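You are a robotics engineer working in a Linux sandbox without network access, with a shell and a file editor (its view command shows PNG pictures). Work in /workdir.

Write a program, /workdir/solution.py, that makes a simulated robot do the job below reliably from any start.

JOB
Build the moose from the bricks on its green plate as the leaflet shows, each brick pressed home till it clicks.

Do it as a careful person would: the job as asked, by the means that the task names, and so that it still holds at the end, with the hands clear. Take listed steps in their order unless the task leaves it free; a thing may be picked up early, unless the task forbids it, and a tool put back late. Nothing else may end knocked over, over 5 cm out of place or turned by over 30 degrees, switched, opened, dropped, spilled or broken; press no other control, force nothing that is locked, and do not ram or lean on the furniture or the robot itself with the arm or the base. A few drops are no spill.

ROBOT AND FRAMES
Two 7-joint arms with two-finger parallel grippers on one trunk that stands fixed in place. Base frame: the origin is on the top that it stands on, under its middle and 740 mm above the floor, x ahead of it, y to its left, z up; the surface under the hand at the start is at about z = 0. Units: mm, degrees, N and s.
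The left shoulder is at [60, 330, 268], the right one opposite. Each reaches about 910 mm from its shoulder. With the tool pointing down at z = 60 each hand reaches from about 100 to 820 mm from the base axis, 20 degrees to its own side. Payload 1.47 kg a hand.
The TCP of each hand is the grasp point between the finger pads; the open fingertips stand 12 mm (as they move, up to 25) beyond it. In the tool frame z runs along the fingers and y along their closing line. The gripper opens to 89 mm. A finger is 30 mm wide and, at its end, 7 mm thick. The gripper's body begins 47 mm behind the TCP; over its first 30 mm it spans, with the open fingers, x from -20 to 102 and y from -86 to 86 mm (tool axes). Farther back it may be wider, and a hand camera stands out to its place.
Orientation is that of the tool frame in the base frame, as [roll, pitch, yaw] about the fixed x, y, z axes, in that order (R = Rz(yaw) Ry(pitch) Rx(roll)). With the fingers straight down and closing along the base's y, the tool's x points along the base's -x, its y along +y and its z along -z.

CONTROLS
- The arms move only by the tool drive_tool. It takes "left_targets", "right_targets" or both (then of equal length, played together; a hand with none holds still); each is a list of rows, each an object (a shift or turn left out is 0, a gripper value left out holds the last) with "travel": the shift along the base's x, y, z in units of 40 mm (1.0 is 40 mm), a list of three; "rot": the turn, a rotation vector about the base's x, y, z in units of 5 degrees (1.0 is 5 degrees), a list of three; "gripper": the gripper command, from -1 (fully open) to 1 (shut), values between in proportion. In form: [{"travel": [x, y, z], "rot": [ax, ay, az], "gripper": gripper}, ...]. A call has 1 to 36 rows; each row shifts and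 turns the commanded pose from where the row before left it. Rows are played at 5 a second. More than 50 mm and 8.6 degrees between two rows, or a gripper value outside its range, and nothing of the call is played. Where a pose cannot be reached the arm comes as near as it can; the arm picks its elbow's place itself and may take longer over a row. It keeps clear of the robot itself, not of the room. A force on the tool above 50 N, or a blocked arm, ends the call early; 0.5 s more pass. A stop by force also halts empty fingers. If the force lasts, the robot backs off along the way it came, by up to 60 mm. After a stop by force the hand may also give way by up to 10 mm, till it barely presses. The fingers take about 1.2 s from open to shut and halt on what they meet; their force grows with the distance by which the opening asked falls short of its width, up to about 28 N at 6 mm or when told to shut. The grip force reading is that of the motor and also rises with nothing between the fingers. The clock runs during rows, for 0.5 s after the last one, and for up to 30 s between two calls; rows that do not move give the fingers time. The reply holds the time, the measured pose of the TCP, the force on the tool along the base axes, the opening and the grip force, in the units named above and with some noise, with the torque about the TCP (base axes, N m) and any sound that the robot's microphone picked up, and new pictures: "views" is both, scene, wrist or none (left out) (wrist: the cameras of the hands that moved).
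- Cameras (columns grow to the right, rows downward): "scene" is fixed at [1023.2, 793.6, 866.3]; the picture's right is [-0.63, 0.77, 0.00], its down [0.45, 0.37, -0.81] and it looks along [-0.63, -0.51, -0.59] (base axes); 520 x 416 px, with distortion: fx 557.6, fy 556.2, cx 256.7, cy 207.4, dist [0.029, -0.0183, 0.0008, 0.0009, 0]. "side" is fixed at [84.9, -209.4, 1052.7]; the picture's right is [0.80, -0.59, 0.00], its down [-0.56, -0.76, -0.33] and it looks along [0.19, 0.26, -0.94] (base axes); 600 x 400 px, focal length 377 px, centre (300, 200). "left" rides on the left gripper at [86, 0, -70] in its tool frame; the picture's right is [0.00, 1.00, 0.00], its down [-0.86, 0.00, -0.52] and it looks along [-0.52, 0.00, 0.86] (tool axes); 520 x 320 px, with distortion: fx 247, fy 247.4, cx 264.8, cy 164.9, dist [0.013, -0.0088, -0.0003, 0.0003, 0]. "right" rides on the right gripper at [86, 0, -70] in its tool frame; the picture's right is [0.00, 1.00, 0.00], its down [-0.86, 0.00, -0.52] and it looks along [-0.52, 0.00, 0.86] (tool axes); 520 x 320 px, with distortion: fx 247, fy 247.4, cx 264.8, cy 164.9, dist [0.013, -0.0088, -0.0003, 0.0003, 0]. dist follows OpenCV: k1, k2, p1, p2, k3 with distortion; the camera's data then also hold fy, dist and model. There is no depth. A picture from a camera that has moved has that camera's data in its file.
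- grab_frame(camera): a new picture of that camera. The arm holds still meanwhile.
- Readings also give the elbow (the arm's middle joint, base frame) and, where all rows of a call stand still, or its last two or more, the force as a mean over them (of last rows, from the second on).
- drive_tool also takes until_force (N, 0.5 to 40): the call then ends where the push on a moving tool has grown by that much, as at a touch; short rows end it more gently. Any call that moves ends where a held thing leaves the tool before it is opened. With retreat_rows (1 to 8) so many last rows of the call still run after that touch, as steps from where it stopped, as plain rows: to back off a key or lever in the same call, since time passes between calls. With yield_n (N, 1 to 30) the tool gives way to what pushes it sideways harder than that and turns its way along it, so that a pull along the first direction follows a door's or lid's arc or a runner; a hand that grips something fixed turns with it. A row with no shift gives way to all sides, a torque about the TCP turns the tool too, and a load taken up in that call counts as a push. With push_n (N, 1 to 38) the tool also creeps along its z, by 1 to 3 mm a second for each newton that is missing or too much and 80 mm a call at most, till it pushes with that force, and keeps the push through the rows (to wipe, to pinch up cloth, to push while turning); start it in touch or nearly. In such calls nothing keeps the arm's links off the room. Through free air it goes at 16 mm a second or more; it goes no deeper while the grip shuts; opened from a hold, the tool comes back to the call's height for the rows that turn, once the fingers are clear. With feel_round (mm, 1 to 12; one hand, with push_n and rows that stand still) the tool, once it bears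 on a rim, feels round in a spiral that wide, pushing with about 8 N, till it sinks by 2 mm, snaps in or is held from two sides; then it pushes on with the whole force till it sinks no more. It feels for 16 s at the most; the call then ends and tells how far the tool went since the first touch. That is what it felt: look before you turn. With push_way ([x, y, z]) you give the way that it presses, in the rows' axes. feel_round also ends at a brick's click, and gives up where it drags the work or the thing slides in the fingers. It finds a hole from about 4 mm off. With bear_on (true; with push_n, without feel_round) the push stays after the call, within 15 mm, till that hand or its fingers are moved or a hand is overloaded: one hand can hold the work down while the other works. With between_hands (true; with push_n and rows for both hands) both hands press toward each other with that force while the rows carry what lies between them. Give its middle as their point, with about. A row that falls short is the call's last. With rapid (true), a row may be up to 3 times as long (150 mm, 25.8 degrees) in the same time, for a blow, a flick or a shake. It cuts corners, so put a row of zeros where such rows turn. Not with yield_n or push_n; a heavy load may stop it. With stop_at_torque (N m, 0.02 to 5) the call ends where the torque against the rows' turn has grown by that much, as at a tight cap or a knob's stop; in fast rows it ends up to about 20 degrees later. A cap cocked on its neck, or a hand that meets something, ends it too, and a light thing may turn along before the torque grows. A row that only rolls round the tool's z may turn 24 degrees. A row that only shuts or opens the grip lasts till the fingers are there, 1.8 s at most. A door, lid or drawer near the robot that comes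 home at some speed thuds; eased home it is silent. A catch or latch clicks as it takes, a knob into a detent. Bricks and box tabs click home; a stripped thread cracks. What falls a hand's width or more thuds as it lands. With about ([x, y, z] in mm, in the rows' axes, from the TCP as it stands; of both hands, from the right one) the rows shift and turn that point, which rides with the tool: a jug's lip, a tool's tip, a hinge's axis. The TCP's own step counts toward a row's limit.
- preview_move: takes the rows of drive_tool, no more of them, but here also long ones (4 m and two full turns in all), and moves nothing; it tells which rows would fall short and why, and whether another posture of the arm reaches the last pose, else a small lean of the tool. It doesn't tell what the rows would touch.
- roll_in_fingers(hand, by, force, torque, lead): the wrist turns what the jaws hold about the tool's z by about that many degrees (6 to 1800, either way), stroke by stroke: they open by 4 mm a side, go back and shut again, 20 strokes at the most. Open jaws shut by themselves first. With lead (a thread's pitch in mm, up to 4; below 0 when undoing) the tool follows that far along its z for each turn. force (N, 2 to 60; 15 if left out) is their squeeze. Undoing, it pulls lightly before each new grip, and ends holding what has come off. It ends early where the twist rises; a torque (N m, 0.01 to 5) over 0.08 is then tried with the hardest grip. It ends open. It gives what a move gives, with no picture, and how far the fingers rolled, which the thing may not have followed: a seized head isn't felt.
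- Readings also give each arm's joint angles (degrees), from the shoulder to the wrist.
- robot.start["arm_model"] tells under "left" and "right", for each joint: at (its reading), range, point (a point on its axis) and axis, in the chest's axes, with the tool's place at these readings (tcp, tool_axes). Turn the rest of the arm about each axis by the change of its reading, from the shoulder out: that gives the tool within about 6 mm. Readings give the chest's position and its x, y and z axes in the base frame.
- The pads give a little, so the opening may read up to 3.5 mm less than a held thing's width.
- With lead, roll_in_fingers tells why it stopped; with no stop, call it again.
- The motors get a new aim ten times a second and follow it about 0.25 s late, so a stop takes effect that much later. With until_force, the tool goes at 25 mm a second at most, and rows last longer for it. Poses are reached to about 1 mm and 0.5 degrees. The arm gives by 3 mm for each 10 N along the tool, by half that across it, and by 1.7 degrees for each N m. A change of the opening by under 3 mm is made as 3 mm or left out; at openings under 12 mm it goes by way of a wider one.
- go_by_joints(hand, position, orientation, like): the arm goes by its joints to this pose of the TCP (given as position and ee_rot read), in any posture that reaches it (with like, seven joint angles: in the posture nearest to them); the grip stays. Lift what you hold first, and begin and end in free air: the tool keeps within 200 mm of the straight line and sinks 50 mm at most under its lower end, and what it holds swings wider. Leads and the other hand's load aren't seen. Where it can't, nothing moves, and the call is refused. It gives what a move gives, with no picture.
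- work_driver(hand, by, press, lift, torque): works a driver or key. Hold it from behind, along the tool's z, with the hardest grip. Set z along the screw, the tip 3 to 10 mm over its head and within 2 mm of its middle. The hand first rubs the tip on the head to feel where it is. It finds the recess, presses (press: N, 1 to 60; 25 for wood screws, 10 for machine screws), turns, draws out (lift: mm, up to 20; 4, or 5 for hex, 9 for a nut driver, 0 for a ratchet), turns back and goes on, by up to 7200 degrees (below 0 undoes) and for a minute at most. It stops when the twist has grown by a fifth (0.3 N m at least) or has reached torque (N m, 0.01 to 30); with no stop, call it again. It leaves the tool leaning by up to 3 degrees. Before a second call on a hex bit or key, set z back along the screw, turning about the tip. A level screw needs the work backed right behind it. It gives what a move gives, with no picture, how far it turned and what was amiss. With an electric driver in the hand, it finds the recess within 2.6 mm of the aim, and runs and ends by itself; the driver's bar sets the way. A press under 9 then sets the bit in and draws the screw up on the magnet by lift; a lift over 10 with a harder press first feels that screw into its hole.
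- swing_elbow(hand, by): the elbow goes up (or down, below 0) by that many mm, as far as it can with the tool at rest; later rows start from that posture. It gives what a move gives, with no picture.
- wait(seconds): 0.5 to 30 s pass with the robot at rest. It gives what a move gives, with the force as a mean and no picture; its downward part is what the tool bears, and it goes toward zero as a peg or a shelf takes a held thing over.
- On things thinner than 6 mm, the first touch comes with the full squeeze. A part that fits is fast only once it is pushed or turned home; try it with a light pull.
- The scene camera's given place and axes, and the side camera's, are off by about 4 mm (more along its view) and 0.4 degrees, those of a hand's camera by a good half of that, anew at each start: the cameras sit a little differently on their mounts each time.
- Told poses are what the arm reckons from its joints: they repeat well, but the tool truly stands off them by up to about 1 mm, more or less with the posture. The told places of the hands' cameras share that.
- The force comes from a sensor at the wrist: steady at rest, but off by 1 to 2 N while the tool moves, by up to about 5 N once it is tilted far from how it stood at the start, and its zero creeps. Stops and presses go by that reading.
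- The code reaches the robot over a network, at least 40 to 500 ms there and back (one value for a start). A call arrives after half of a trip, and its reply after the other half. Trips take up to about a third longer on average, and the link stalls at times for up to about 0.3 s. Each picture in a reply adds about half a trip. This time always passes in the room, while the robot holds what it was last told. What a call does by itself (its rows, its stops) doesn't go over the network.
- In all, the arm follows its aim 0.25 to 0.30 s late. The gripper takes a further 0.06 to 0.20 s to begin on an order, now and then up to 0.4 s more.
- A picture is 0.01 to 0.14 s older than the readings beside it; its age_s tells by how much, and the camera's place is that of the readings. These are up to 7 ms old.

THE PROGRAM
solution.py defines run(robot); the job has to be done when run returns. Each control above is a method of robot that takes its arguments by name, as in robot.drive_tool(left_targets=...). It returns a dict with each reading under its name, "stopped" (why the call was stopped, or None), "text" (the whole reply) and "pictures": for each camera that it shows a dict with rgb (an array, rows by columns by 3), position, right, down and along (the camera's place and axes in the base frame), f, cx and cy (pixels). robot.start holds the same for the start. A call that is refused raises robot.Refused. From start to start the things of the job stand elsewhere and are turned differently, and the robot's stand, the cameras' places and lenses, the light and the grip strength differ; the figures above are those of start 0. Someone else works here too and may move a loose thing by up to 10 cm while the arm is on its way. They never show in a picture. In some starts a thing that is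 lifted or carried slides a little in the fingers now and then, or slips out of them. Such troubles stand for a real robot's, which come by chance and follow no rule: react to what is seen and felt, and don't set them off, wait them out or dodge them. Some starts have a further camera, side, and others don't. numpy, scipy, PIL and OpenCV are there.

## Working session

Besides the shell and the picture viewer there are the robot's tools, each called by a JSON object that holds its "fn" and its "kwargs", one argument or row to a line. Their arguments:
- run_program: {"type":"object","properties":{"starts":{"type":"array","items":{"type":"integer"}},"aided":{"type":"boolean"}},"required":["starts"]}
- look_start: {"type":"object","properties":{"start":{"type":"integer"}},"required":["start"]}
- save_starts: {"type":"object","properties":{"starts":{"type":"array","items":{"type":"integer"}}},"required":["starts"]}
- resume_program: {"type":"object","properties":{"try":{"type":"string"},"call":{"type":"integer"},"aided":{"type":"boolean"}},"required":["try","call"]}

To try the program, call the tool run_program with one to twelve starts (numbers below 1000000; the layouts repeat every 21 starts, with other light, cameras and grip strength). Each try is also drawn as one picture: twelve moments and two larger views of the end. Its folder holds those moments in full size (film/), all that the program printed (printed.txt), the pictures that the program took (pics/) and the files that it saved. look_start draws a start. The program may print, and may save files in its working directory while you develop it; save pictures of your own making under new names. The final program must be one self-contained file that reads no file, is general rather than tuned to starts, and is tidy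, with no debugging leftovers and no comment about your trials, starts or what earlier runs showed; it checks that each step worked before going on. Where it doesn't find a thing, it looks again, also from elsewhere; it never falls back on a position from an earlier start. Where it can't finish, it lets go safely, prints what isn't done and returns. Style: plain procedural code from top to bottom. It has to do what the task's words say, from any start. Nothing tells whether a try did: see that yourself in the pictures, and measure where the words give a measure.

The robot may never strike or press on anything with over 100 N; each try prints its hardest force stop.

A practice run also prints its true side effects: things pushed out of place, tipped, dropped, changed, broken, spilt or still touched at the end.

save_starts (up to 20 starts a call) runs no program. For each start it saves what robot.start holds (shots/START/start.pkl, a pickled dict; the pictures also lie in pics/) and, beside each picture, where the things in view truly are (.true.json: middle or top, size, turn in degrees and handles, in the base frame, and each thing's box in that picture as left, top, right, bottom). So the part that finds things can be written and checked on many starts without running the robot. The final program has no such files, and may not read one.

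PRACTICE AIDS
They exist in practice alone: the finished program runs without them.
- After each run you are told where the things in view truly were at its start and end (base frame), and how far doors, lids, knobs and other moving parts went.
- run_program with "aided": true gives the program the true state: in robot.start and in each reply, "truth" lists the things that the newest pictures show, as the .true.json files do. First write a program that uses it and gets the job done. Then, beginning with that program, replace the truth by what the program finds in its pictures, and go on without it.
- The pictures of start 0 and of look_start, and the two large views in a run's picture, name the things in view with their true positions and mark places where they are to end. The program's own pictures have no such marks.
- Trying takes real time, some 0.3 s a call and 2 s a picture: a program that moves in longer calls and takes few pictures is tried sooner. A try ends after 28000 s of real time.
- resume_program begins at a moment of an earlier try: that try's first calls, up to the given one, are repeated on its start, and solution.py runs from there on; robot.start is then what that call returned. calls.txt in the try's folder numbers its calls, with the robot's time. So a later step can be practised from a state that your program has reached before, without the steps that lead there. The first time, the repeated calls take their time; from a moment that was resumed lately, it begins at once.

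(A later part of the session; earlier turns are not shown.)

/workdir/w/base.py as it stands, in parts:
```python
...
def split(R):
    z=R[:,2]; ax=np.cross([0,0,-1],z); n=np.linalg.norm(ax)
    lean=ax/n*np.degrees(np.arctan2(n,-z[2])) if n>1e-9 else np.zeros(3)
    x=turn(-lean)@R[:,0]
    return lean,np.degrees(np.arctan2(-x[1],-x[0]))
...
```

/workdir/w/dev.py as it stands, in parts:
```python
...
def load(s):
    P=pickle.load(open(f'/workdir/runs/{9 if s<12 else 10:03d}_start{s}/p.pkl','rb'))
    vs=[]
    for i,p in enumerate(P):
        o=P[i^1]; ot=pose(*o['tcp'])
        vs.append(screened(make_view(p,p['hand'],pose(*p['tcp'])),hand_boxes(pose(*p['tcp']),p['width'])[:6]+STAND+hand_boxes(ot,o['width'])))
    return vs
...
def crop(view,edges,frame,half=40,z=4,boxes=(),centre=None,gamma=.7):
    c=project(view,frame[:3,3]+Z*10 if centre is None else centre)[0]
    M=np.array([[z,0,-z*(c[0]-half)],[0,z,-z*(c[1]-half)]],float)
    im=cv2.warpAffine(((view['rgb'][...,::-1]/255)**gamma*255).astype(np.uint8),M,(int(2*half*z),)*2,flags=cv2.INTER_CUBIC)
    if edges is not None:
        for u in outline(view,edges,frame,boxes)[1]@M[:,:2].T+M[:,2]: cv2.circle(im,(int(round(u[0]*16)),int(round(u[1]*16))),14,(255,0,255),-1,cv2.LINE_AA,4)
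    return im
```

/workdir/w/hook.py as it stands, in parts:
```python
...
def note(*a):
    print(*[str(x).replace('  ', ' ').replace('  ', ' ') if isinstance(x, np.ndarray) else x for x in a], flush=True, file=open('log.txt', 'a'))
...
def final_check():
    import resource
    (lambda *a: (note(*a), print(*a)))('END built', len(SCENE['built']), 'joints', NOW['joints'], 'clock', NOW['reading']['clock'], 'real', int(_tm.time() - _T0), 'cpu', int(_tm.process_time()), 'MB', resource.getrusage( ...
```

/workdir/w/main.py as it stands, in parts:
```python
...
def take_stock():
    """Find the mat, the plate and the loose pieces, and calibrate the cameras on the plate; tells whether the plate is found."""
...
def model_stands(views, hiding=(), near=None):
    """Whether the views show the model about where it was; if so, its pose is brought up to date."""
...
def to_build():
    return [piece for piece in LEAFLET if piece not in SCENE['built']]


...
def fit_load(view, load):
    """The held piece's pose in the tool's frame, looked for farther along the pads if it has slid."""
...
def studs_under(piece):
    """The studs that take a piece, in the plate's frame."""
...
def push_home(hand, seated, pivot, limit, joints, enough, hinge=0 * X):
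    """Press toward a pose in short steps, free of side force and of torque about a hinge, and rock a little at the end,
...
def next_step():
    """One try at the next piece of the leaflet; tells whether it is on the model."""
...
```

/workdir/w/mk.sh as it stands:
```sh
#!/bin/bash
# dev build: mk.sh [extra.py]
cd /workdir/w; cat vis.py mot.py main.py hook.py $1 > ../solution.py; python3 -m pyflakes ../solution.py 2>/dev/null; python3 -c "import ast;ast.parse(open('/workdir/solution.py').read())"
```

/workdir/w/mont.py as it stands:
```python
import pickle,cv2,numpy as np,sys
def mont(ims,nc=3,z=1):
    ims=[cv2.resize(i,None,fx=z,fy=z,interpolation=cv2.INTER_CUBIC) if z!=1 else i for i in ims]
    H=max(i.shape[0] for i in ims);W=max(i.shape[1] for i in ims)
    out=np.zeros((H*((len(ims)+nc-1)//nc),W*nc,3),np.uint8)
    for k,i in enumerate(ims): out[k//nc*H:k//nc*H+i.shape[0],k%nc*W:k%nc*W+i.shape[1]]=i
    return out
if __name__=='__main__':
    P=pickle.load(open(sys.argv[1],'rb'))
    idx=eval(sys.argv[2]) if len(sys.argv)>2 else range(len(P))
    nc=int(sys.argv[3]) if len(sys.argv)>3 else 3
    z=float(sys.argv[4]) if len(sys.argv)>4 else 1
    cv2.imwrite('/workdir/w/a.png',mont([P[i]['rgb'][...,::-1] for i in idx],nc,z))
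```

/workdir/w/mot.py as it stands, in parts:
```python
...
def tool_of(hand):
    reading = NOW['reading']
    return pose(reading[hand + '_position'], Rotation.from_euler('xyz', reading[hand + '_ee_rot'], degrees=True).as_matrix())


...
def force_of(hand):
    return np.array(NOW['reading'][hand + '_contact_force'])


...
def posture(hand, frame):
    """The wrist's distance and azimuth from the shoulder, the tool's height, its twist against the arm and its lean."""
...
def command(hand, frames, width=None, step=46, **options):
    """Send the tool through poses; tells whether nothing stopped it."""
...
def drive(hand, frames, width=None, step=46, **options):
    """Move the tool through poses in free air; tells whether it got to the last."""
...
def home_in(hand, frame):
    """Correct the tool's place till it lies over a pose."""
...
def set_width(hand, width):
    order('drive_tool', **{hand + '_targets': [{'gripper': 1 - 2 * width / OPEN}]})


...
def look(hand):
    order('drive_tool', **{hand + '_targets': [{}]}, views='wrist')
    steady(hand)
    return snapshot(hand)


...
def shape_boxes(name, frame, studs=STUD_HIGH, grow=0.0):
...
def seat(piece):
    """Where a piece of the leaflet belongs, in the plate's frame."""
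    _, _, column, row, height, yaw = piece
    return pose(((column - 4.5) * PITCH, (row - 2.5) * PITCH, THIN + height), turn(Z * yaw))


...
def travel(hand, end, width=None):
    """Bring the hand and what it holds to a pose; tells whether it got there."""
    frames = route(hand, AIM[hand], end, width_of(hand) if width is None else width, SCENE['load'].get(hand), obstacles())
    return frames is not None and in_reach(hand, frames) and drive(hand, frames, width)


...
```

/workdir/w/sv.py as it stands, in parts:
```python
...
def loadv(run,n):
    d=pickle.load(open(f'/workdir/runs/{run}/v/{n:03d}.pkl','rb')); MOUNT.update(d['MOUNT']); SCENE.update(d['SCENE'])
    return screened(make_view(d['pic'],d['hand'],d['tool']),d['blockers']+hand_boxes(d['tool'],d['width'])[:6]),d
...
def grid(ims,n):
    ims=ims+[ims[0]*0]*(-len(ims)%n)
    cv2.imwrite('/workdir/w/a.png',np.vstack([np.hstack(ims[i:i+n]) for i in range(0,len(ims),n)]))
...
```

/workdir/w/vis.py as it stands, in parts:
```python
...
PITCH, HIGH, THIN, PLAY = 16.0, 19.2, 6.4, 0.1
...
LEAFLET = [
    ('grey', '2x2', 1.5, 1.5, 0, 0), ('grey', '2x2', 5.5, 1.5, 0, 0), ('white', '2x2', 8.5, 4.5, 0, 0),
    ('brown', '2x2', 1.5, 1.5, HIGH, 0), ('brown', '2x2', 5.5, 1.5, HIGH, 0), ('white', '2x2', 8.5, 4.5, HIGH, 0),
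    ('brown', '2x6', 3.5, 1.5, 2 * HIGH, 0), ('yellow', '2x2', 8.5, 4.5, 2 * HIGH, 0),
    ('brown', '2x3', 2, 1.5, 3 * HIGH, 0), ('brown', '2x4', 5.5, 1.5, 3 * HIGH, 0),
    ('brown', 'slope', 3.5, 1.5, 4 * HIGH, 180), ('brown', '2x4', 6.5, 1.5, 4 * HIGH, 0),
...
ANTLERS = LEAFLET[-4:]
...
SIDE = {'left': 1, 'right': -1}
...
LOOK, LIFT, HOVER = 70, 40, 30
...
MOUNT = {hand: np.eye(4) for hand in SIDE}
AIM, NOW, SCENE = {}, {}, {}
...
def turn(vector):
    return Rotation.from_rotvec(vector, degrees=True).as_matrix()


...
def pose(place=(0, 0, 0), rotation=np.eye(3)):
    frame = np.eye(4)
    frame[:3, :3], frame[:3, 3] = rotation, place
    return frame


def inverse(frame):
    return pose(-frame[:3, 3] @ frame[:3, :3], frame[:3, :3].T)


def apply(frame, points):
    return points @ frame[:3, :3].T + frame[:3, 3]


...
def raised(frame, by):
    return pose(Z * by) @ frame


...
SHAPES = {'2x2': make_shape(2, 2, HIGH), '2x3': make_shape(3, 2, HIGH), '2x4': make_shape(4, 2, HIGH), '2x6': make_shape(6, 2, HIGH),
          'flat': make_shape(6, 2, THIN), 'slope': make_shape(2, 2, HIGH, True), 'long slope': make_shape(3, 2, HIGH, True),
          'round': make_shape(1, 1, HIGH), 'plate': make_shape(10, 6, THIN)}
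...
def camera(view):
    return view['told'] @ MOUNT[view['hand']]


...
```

View /workdir/w/b.png

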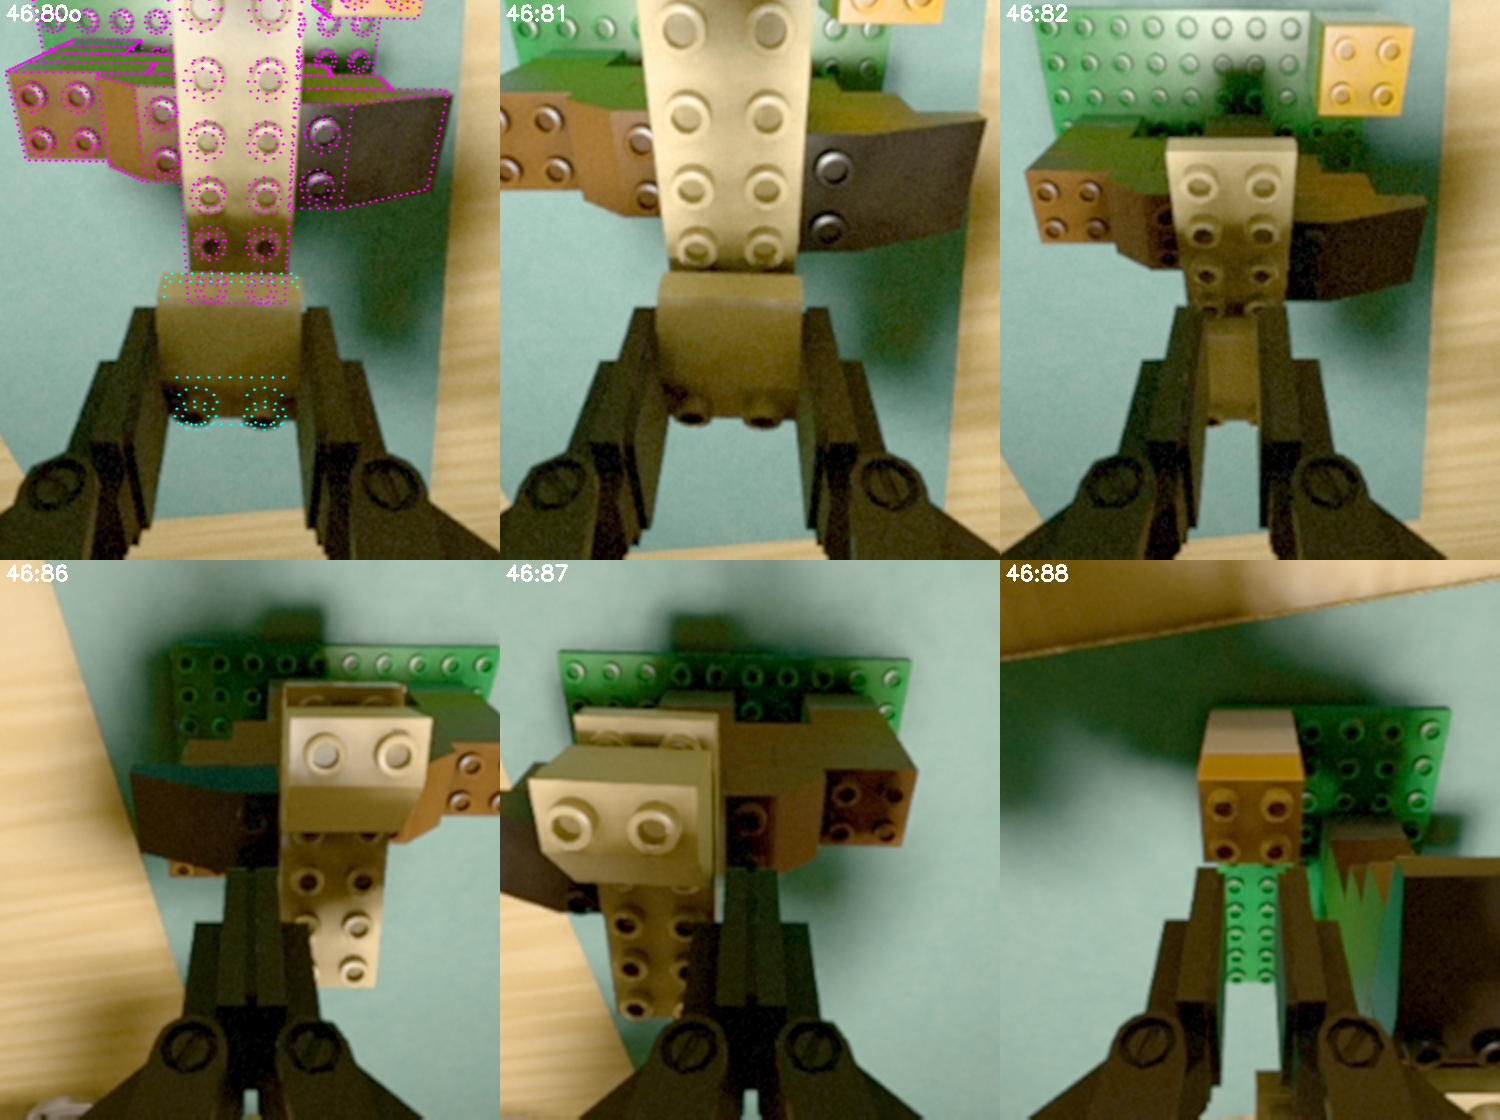

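View /workdir/w/a.png

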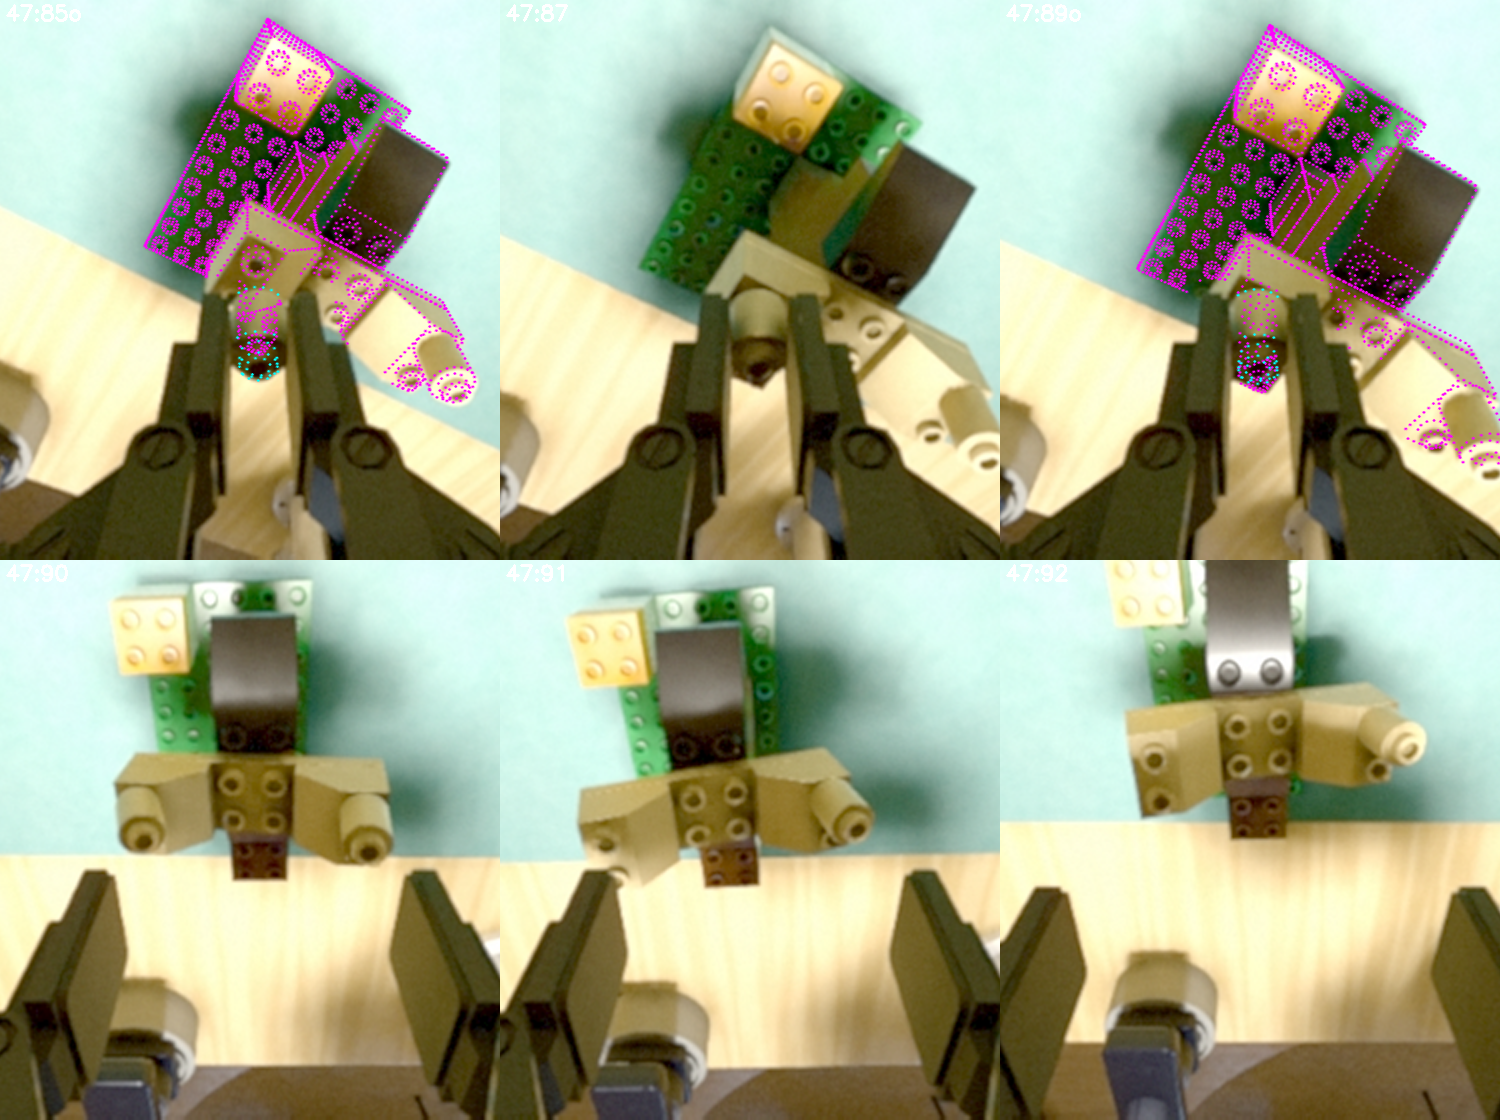

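```bash
cd /workdir/runs && python3 - <<'E'
import re,glob,collections,numpy as np
means=collections.defaultdict(list); tries=collections.defaultdict(list); first=collections.defaultdict(list); pit=collections.defaultdict(list)
for f in sorted(glob.glob('018_*/log.txt')):
    cur=None; n=0; L=open(f).read().split('\n'); odd=[]
    for l in L:
        m=re.match(r'(\d+) (\w+) ([\w ]+?) \[',l)
        if m: cur=(m[2]+' '+m[3]); fl=True; k=int(m[1]); z=l
        m=re.match(r'  load \[(.*?)\] (.*)',l)
        if m and fl:
            v=np.array(m[1].split(),float); mean=max(map(float,m[2].strip('[] ').split())); means[cur].append(mean); first[cur].append(v); fl=False
            if mean<0.25 or abs(v[4])>1.6: odd.append(f'{k}:{cur} m{mean} {v.tolist()} {z[z.index("["):z.index("]")+1]}')
        if l.startswith('  bearing') and k<15: odd.append(f'{k}:retry')
        if re.match(r'  (stopped|missed|LOST|park|joints)',l) and '53' not in f: odd.append(f'{k}:'+l[2:100])
    print(f[4:11],odd)
for k in means: print(k,len(means[k]),np.round(np.percentile(means[k],[0,20,50]),2),'mean',np.round(np.mean(first[k],0),2),'sd',np.round(np.std(first[k],0),2))
E
```

```text
start10 ['10:brown slope m0.16 [-0.0, -0.0, -0.5, 0.0, 0.1, -0.0] [408. 326. 9.]', '13:black long slope m0.15 [0.3, 0.3, -0.5, -0.0, -0.7, 0.0] [ 403. -339. 9.]', '18:missed right [ 1.8 1.2 6.4 0.3 -0.2 0.1] []', '18:missed right [-1.4 -0.9 -6.1 0. -0.3 0. ] []']
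start42 ['13:black long slope m0.17 [-0.4, -0.2, -0.6, -0.0, -2.0, 0.0] [ 376. -304. 9.]']
start43 ['1:retry', '9:brown 2x4 m0.21 [-0.1, -0.1, -0.4, 0.0, -0.9, -0.0] [ 340. -372. 9.]', '10:brown slope m0.22 [0.2, 0.2, -0.4, 0.0, 0.3, -0.0] [361. 185. 9.]', '13:black long slope m0.07 [-0.2, 0.0, -0.6, 0.0, -2.3, -0.0] [ 313. -524. 9.]']
start44 ['3:retry', '8:retry', '9:brown 2x4 m0.19 [-0.5, 0.1, -0.3, 0.0, -0.4, -0.0] [ 378. -251. 9.]', '10:brown slope m0.17 [2.0, -0.1, 0.9, -0.0, 0.8, 0.0] [403. 308. 9.]', '10:retry', '13:black long slope m0.07 [-1.5, 0.1, -0.7, 0.0, -3.1, -0.0] [ 372. -423. 9.]']
start45 ['0:stopped left stopped in row 19 (left hand): the held thing left the tool; the commanded pose is no', '0:LOST [383. 116. 108.]', '7:missed left [-0.1 0.8 43.4 -0.2 -0. -0.1] ["left hand out of reach, approached as far as the arm c', '7:missed left [ 0.4 0.7 43.2 -0. 0.1 -0.1] ["left hand out of reach, approached as far as the arm ca', '7:missed left [ 0.5 0.2 43.1 0.1 0.2 -0.7] ["left hand out of reach, approached as far as the arm ca', '7:missed left [ 0.8 0.7 43.8 -0. 0. -0.1] ["left hand out of reach, approached as far as the arm can', '13:black long slope m0.15 [0.0, 0.0, -0.6, -0.0, 0.6, 0.0] [ 451. -187. 9.]']
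start46 ['4:stopped left stopped in row 6 (left hand): the held thing left the tool; the commanded pose is now', '4:LOST [312. 100. 124.]', '13:black long slope m0.16 [-1.1, 0.3, -0.5, 0.0, -3.2, 0.0] [ 377. -311. 9.]', '15:beige slope m0.06 [0.4, -0.7, -0.3, -0.0, 0.2, 0.0] [378. 470. 5.]', '15:missed right [ 2.1 1.5 7.3 0.3 -0. -0.1] []', '15:missed right [-2.7 -0.5 -8.1 -0.2 0.3 -0.1] []', '15:stopped right stopped in row 4 (right hand): the held thing left the tool; the commanded pose is n']
start47 ['8:retry', '8:retry', '13:black long slope m0.17 [0.1, 0.2, -0.7, -0.0, -2.1, 0.1] [ 373. -436. 9.]', '15:stopped left stopped in row 8 (left hand): the held thing left the tool; the commanded pose is now', '15:LOST [406. 50. 130.]']
start48 ['7:retry', '10:brown slope m0.16 [-0.7, 0.2, -0.3, 0.0, -0.0, -0.0] [447. 220. 9.]', '13:black long slope m0.18 [-1.6, -0.4, -0.9, -0.0, -3.3, -0.0] [ 368. -428. 9.]']
start49 ['4:retry', '7:retry', '10:brown slope m0.16 [-0.6, 0.4, -1.1, -0.0, -0.5, 0.0] [441. 301. 9.]', '13:black long slope m0.05 [-0.3, 0.1, -0.4, 0.0, -1.7, 0.0] [ 382. -305. 9.]']
start50 ['5:retry', '10:brown slope m0.23 [0.0, 0.2, -0.4, -0.0, 0.1, 0.0] [456. 328. 9.]', '10:retry', '13:black long slope m0.07 [0.0, 0.2, -0.5, 0.0, -2.7, 0.0] [ 503. -378. 9.]']
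start53 []
start62 ['3:brown 2x2 m0.24 [-0.2, 0.5, -0.3, 0.0, -0.5, -0.0] [419. 168. 9.]', '13:stopped right stopped in row 10 (right hand): the held thing left the tool; the commanded pose is ', '13:LOST [381. -14. 197.]', '13:black long slope m0.2 [0.4, 0.0, -0.9, 0.0, -2.9, -0.0] [425. -75. 9.]']
grey 2x2 23 [0.29 0.37 0.43] mean [ 0.1   0.03 -0.26  0.    0.4   0.  ] sd [0.33 0.17 0.21 0.03 0.39 0.02]
white 2x2 22 [0.35 0.43 0.48] mean [ 0.15  0.05 -0.2   0.    0.34  0.  ] sd [0.44 0.16 0.29 0.02 0.33 0.03]
brown 2x2 33 [0.24 0.35 0.42] mean [ 0.07  0.09 -0.27  0.    0.22  0.  ] sd [0.47 0.22 0.38 0.02 0.34 0.02]
brown 2x6 11 [0.31 0.37 0.39] mean [ 0.01  0.15 -0.27  0.   -0.28  0.  ] sd [0.34 0.17 0.69 0.04 0.17 0.11]
yellow 2x2 11 [0.44 0.46 0.48] mean [ 0.12  0.14 -0.57  0.02  0.11  0.  ] sd [0.39 0.14 0.47 0.04 0.32 0.04]
brown 2x3 11 [0.25 0.33 0.36] mean [-0.09  0.17 -0.47  0.    0.03  0.01] sd [0.46 0.14 0.2  0.   0.3  0.03]
brown 2x4 22 [0.19 0.27 0.31] mean [-0.2   0.05 -0.35  0.   -0.34  0.01] sd [0.3  0.21 0.25 0.03 0.37 0.05]
brown slope 11 [0.16 0.16 0.23] mean [ 0.06  0.19 -0.28  0.01  0.16 -0.01] sd [0.77 0.21 0.46 0.03 0.63 0.03]
black long slope 11 [0.05 0.07 0.15] mean [-0.39  0.05 -0.63  0.   -2.13  0.01] sd [0.67 0.2  0.15 0.   1.13 0.03]
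beige flat 11 [0.42 0.47 0.48] mean [ 0.09  0.15 -0.28  0.   -0.24 -0.  ] sd [0.34 0.16 0.26 0.   0.1  0.12]
beige slope 21 [0.06 0.3  0.52] mean [ 0.17  0.03 -0.28  0.    0.57  0.  ] sd [0.43 0.2  0.17 0.   0.42 0.  ]
beige round 28 [0.34 0.4  0.42] mean [-0.46 -0.06 -0.12  0.    0.06  0.  ] sd [0.41 0.25 0.1  0.   0.37 0.  ]
```

```bash
cd /workdir/w && cat > t19.py <<'E'
from sv import *
import dev,glob
ims=[]
for run in ['018_start49','018_start47','018_start42','018_start45']:
    N=len(glob.glob(f'/workdir/runs/{run}/v/*'))
    best={}
    for n in range(36,N):
        d=pickle.load(open(f'/workdir/runs/{run}/v/{n:03d}.pkl','rb')); MOUNT.update(d['MOUNT']); S=d['SCENE']
        pic=d['pic']; eye=np.array(pic['position'])
        items=[(t['shape'],t['pose']) for t in S['loose']]+[(p[1],S['plate']@seat(p)) for p in S['built']]
        for name,fr in items:
            if 'slope' not in name: continue
            loc=apply(inverse(fr),eye); dist=np.linalg.norm(loc)
            c=(fr[:3,3]-eye)@np.c_[pic['right'],pic['down'],pic['along']]
            if c[2]<0 or abs(c[0]/c[2])>.8 or not -.5<c[1]/c[2]<0.1: continue
            q=abs(loc[1])/dist/dist
            if q>best.get(name,(0,))[0]: best[name]=(q,n,fr)
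    for name,(q,n,fr) in best.items():
        v,d=loadv(run,n); h=int(247*38/np.linalg.norm(camera(v)[:3,3]-fr[:3,3]))
        ims.append(cv2.resize(dev.crop(v,SHAPES[name]['edges'][SHAPES[name]['edges'][:,15]>0],fr,h,4,gamma=.5),(380,380)))
grid(ims,4)
E
python3 t19.py
```

```text
(no output)
```

View /workdir/w/a.png

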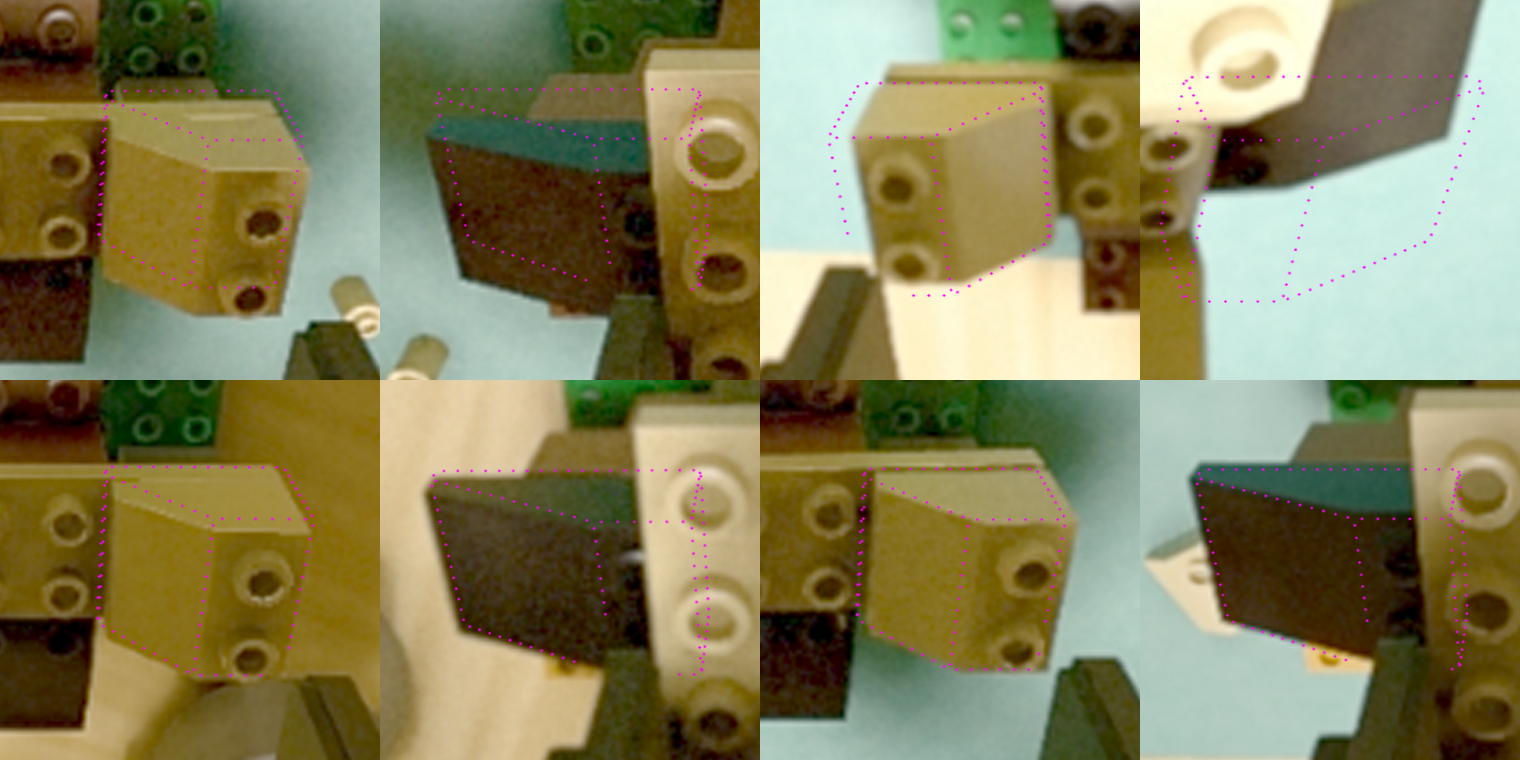

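```bash
cd /workdir/w && cat > t20.py <<'E'
from sv import *
import dev,glob,solution as S_
S_.note=lambda *a:None
ims=[]
for run in ['018_start49','018_start47','018_start42','018_start44']:
    N=len(glob.glob(f'/workdir/runs/{run}/v/*')); c=0
    for n in range(N-30,N):
        v,d=loadv(run,n); l=SCENE['load'].get(v['hand'])
        if not l or l['shape']!='round': continue
        g=fit_load(v,l); fr=v['tool']@g
        c+=1
        if c>2: break
        M=dev.crop(v,SHAPES['round']['edges'],fr,34,6,gamma=.5); ims.append(M)
        if c==2: ims.append(dev.crop(v,None,fr,34,6,gamma=.5))
        print(run,n,np.round(g[:3,3],1),np.round(apply(inverse(v['tool']),camera(v)[:3,3]),1))
grid(ims,4)
E
python3 t20.py
```

```text
018_start49 80 [-0.5  0.2 35. ] [ 86.5   0.6 -66.7]
018_start49 81 [-0.1 -0.  34.9] [ 86.9   0.5 -66.3]
018_start47 85 [-0.9  0.2 35.5] [ 88.8  -2.3 -78.7]
018_start47 86 [-1.  -0.  35.4] [ 88.7  -2.3 -78.6]
018_start42 80 [-0.3 -0.1 35.8] [ 89.3  -0.7 -75.4]
018_start42 82 [-0.9  0.4 36.1] [ 89.1  -0.6 -75.4]
018_start44 86 [-0.6 -0.2 34.9] [ 86.    1.2 -71.4]
018_start44 87 [-0.3 -0.1 34.8] [ 86.1   1.3 -71.3]
```

View /workdir/w/a.png

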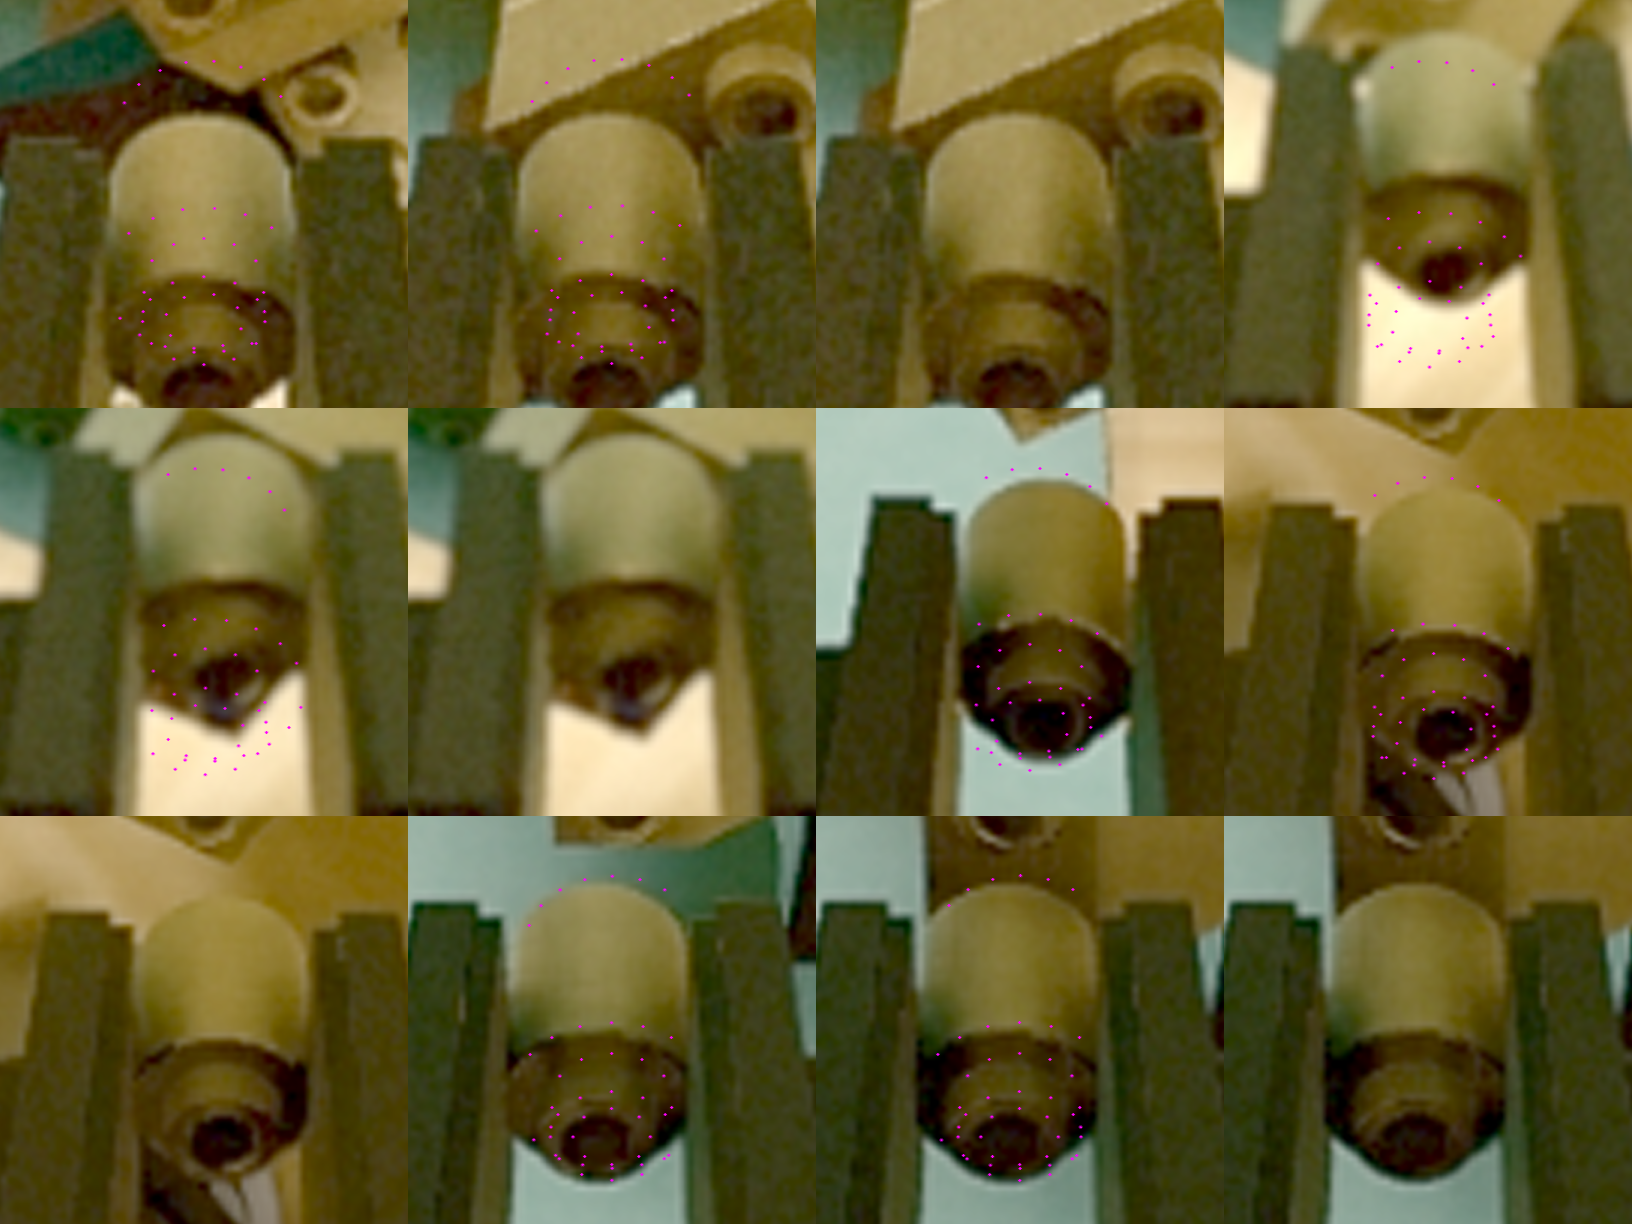

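```bash
cd /workdir/w && sed -i 's/^import dev,glob,solution as S_/import dev,glob,solution as S_\ndev.V.MOUNT=MOUNT/' t20.py && sed -i 's/if c==2: ims.append.*//' t20.py && sed -i 's/fr,34,6,gamma=.5/fr,34,6,gamma=.5/' t20.py && python3 t20.py >/dev/null
```

```text
(no output)
```

View /workdir/w/a.png

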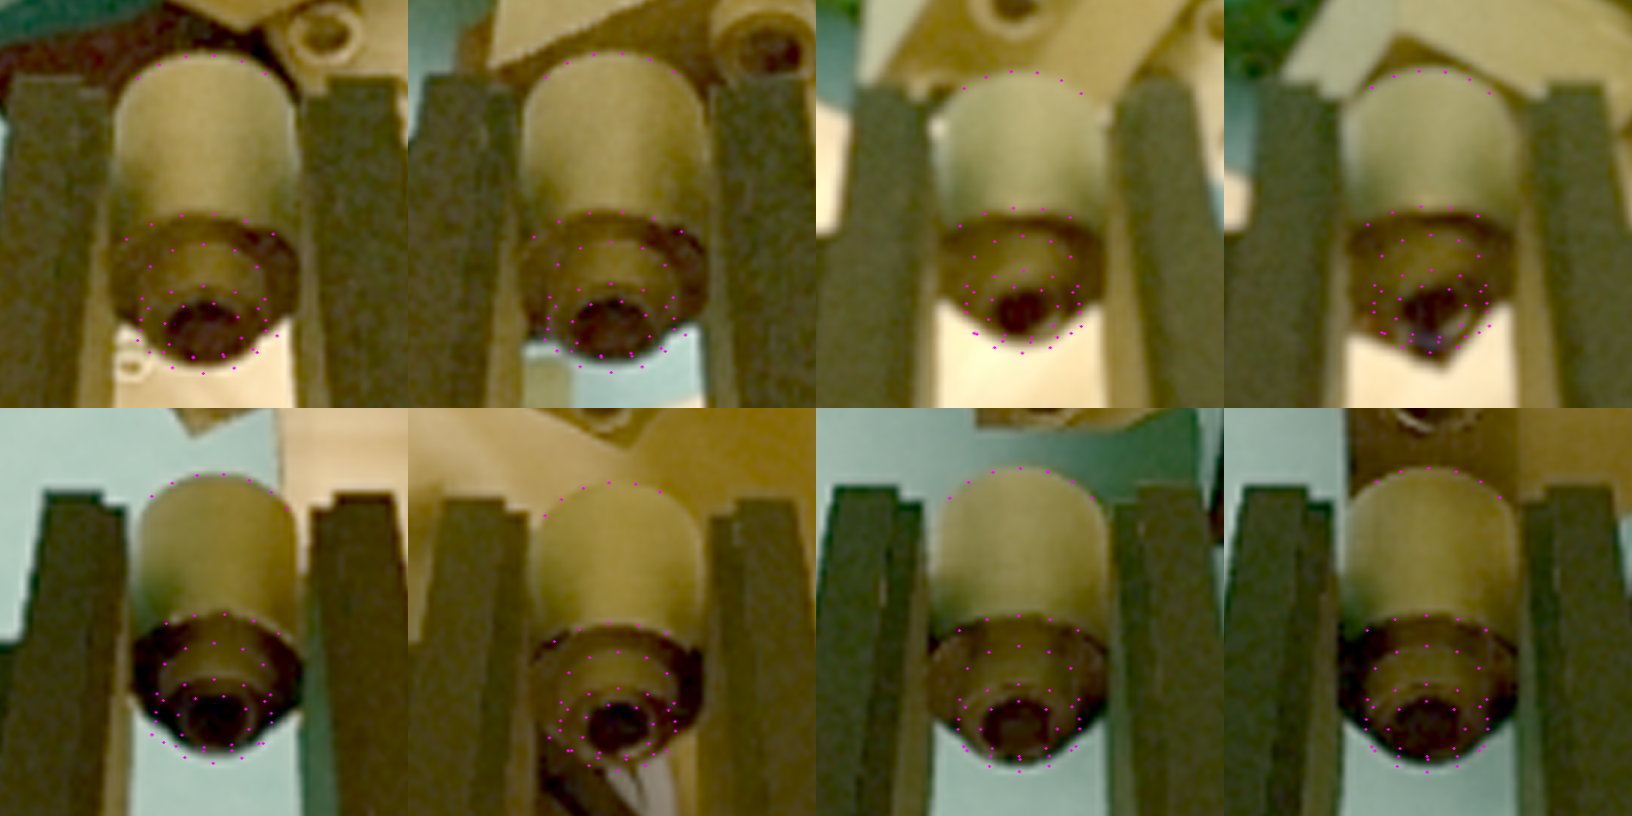

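```bash
cd /workdir/w && cat > exp.py <<'E'
def run(robot):
    s = int(_os.getcwd().split('start')[-1])
    NOW.update(robot=robot, reading=robot.start, joints=0)
    AIM.update({hand: tool_of(hand) for hand in SIDE})
    SCENE.update(loose=[], built=[], fallen=set(), load={}, hand='left')
    take_stock()
    LEAFLET[:] = [('brown', '2x6', 3.5, 1.5, 0, 0), ('beige', 'round', 6, 1, HIGH, 0), ('beige', 'round', 1, 2, HIGH, 0)]
    ANTLERS[:] = []
    rng = np.random.default_rng(s)
    real = press_on
    def probe(plan, piece):
        if piece[1] != 'round': return real(plan, piece)
        hand = plan['hand']; load, target = SCENE['load'][hand], seat(piece)
        load['grip'] = load['grip'] @ plan['spin']
        tool_at = lambda h: SCENE['plate'] @ pose(Z * h) @ target @ inverse(load['grip'])
        def line():
            view = look(hand); grip = fit_load(view, load)
            model_stands([view], shape_boxes(piece[1], view['tool'] @ grip, grow=0.5), target[:3, 3])
            load['grip'] = pose(grip[:3, 3], load['grip'][:3, :3])
        if not travel(hand, tool_at(HOVER)): return False
        line()
        for k in range(28):
            r, a = 1.5 * np.sqrt(rng.uniform()) * (k > 0), rng.uniform(0, 6.283)
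            sh = pose((r * np.cos(a), r * np.sin(a), 0))
            drive(hand, [tool_at(7) @ sh], step=10); home_in(hand, tool_at(7) @ sh)
            z, p0 = force_of(hand), tool_of(hand); seated = tool_at(0); out = turn(Z * posture(hand, seated)[1]) @ X
            h = p0[2, 3] - seated[2, 3]
            command(hand, [pose(-0.4 * out - Z * (h - 2.4)) @ AIM[hand]], step=3.5)
            o0, o1 = (inverse(seated) @ p0)[:3, 3], (inverse(seated) @ tool_of(hand))[:3, 3]
            f = (force_of(hand) - z) @ seated[:3, :3]
            note('PROBE', s, LEAFLET.index(piece), hand, *np.round(np.r_[o0[:2], o1[:2], -o1[2], f, (out @ seated[:3, :3])[:2]], 2))
            if k > 20 and -o1[2] < 3.3: break
            drive(hand, [raised(AIM[hand], 6)])
            if -o1[2] < 3.8: drive(hand, [tool_at(HOVER)]); line()
        push_home(hand, tool_at(0), apply(SCENE['plate'], studs_under(piece).mean(0)), 8, len(SCENE['built']) + 1, -4)
        set_width(hand, load['span'] + 7); del SCENE['load'][hand]; drive(hand, [raised(AIM[hand], 35)], step=20)
        NOW['joints'] = len(SCENE['built']) + 1
        return True
    globals()['press_on'] = probe
    for _ in range(9):
        if to_build(): next_step()
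    final_check()
E
./mk.sh exp.py
```

```text
(no output)
```

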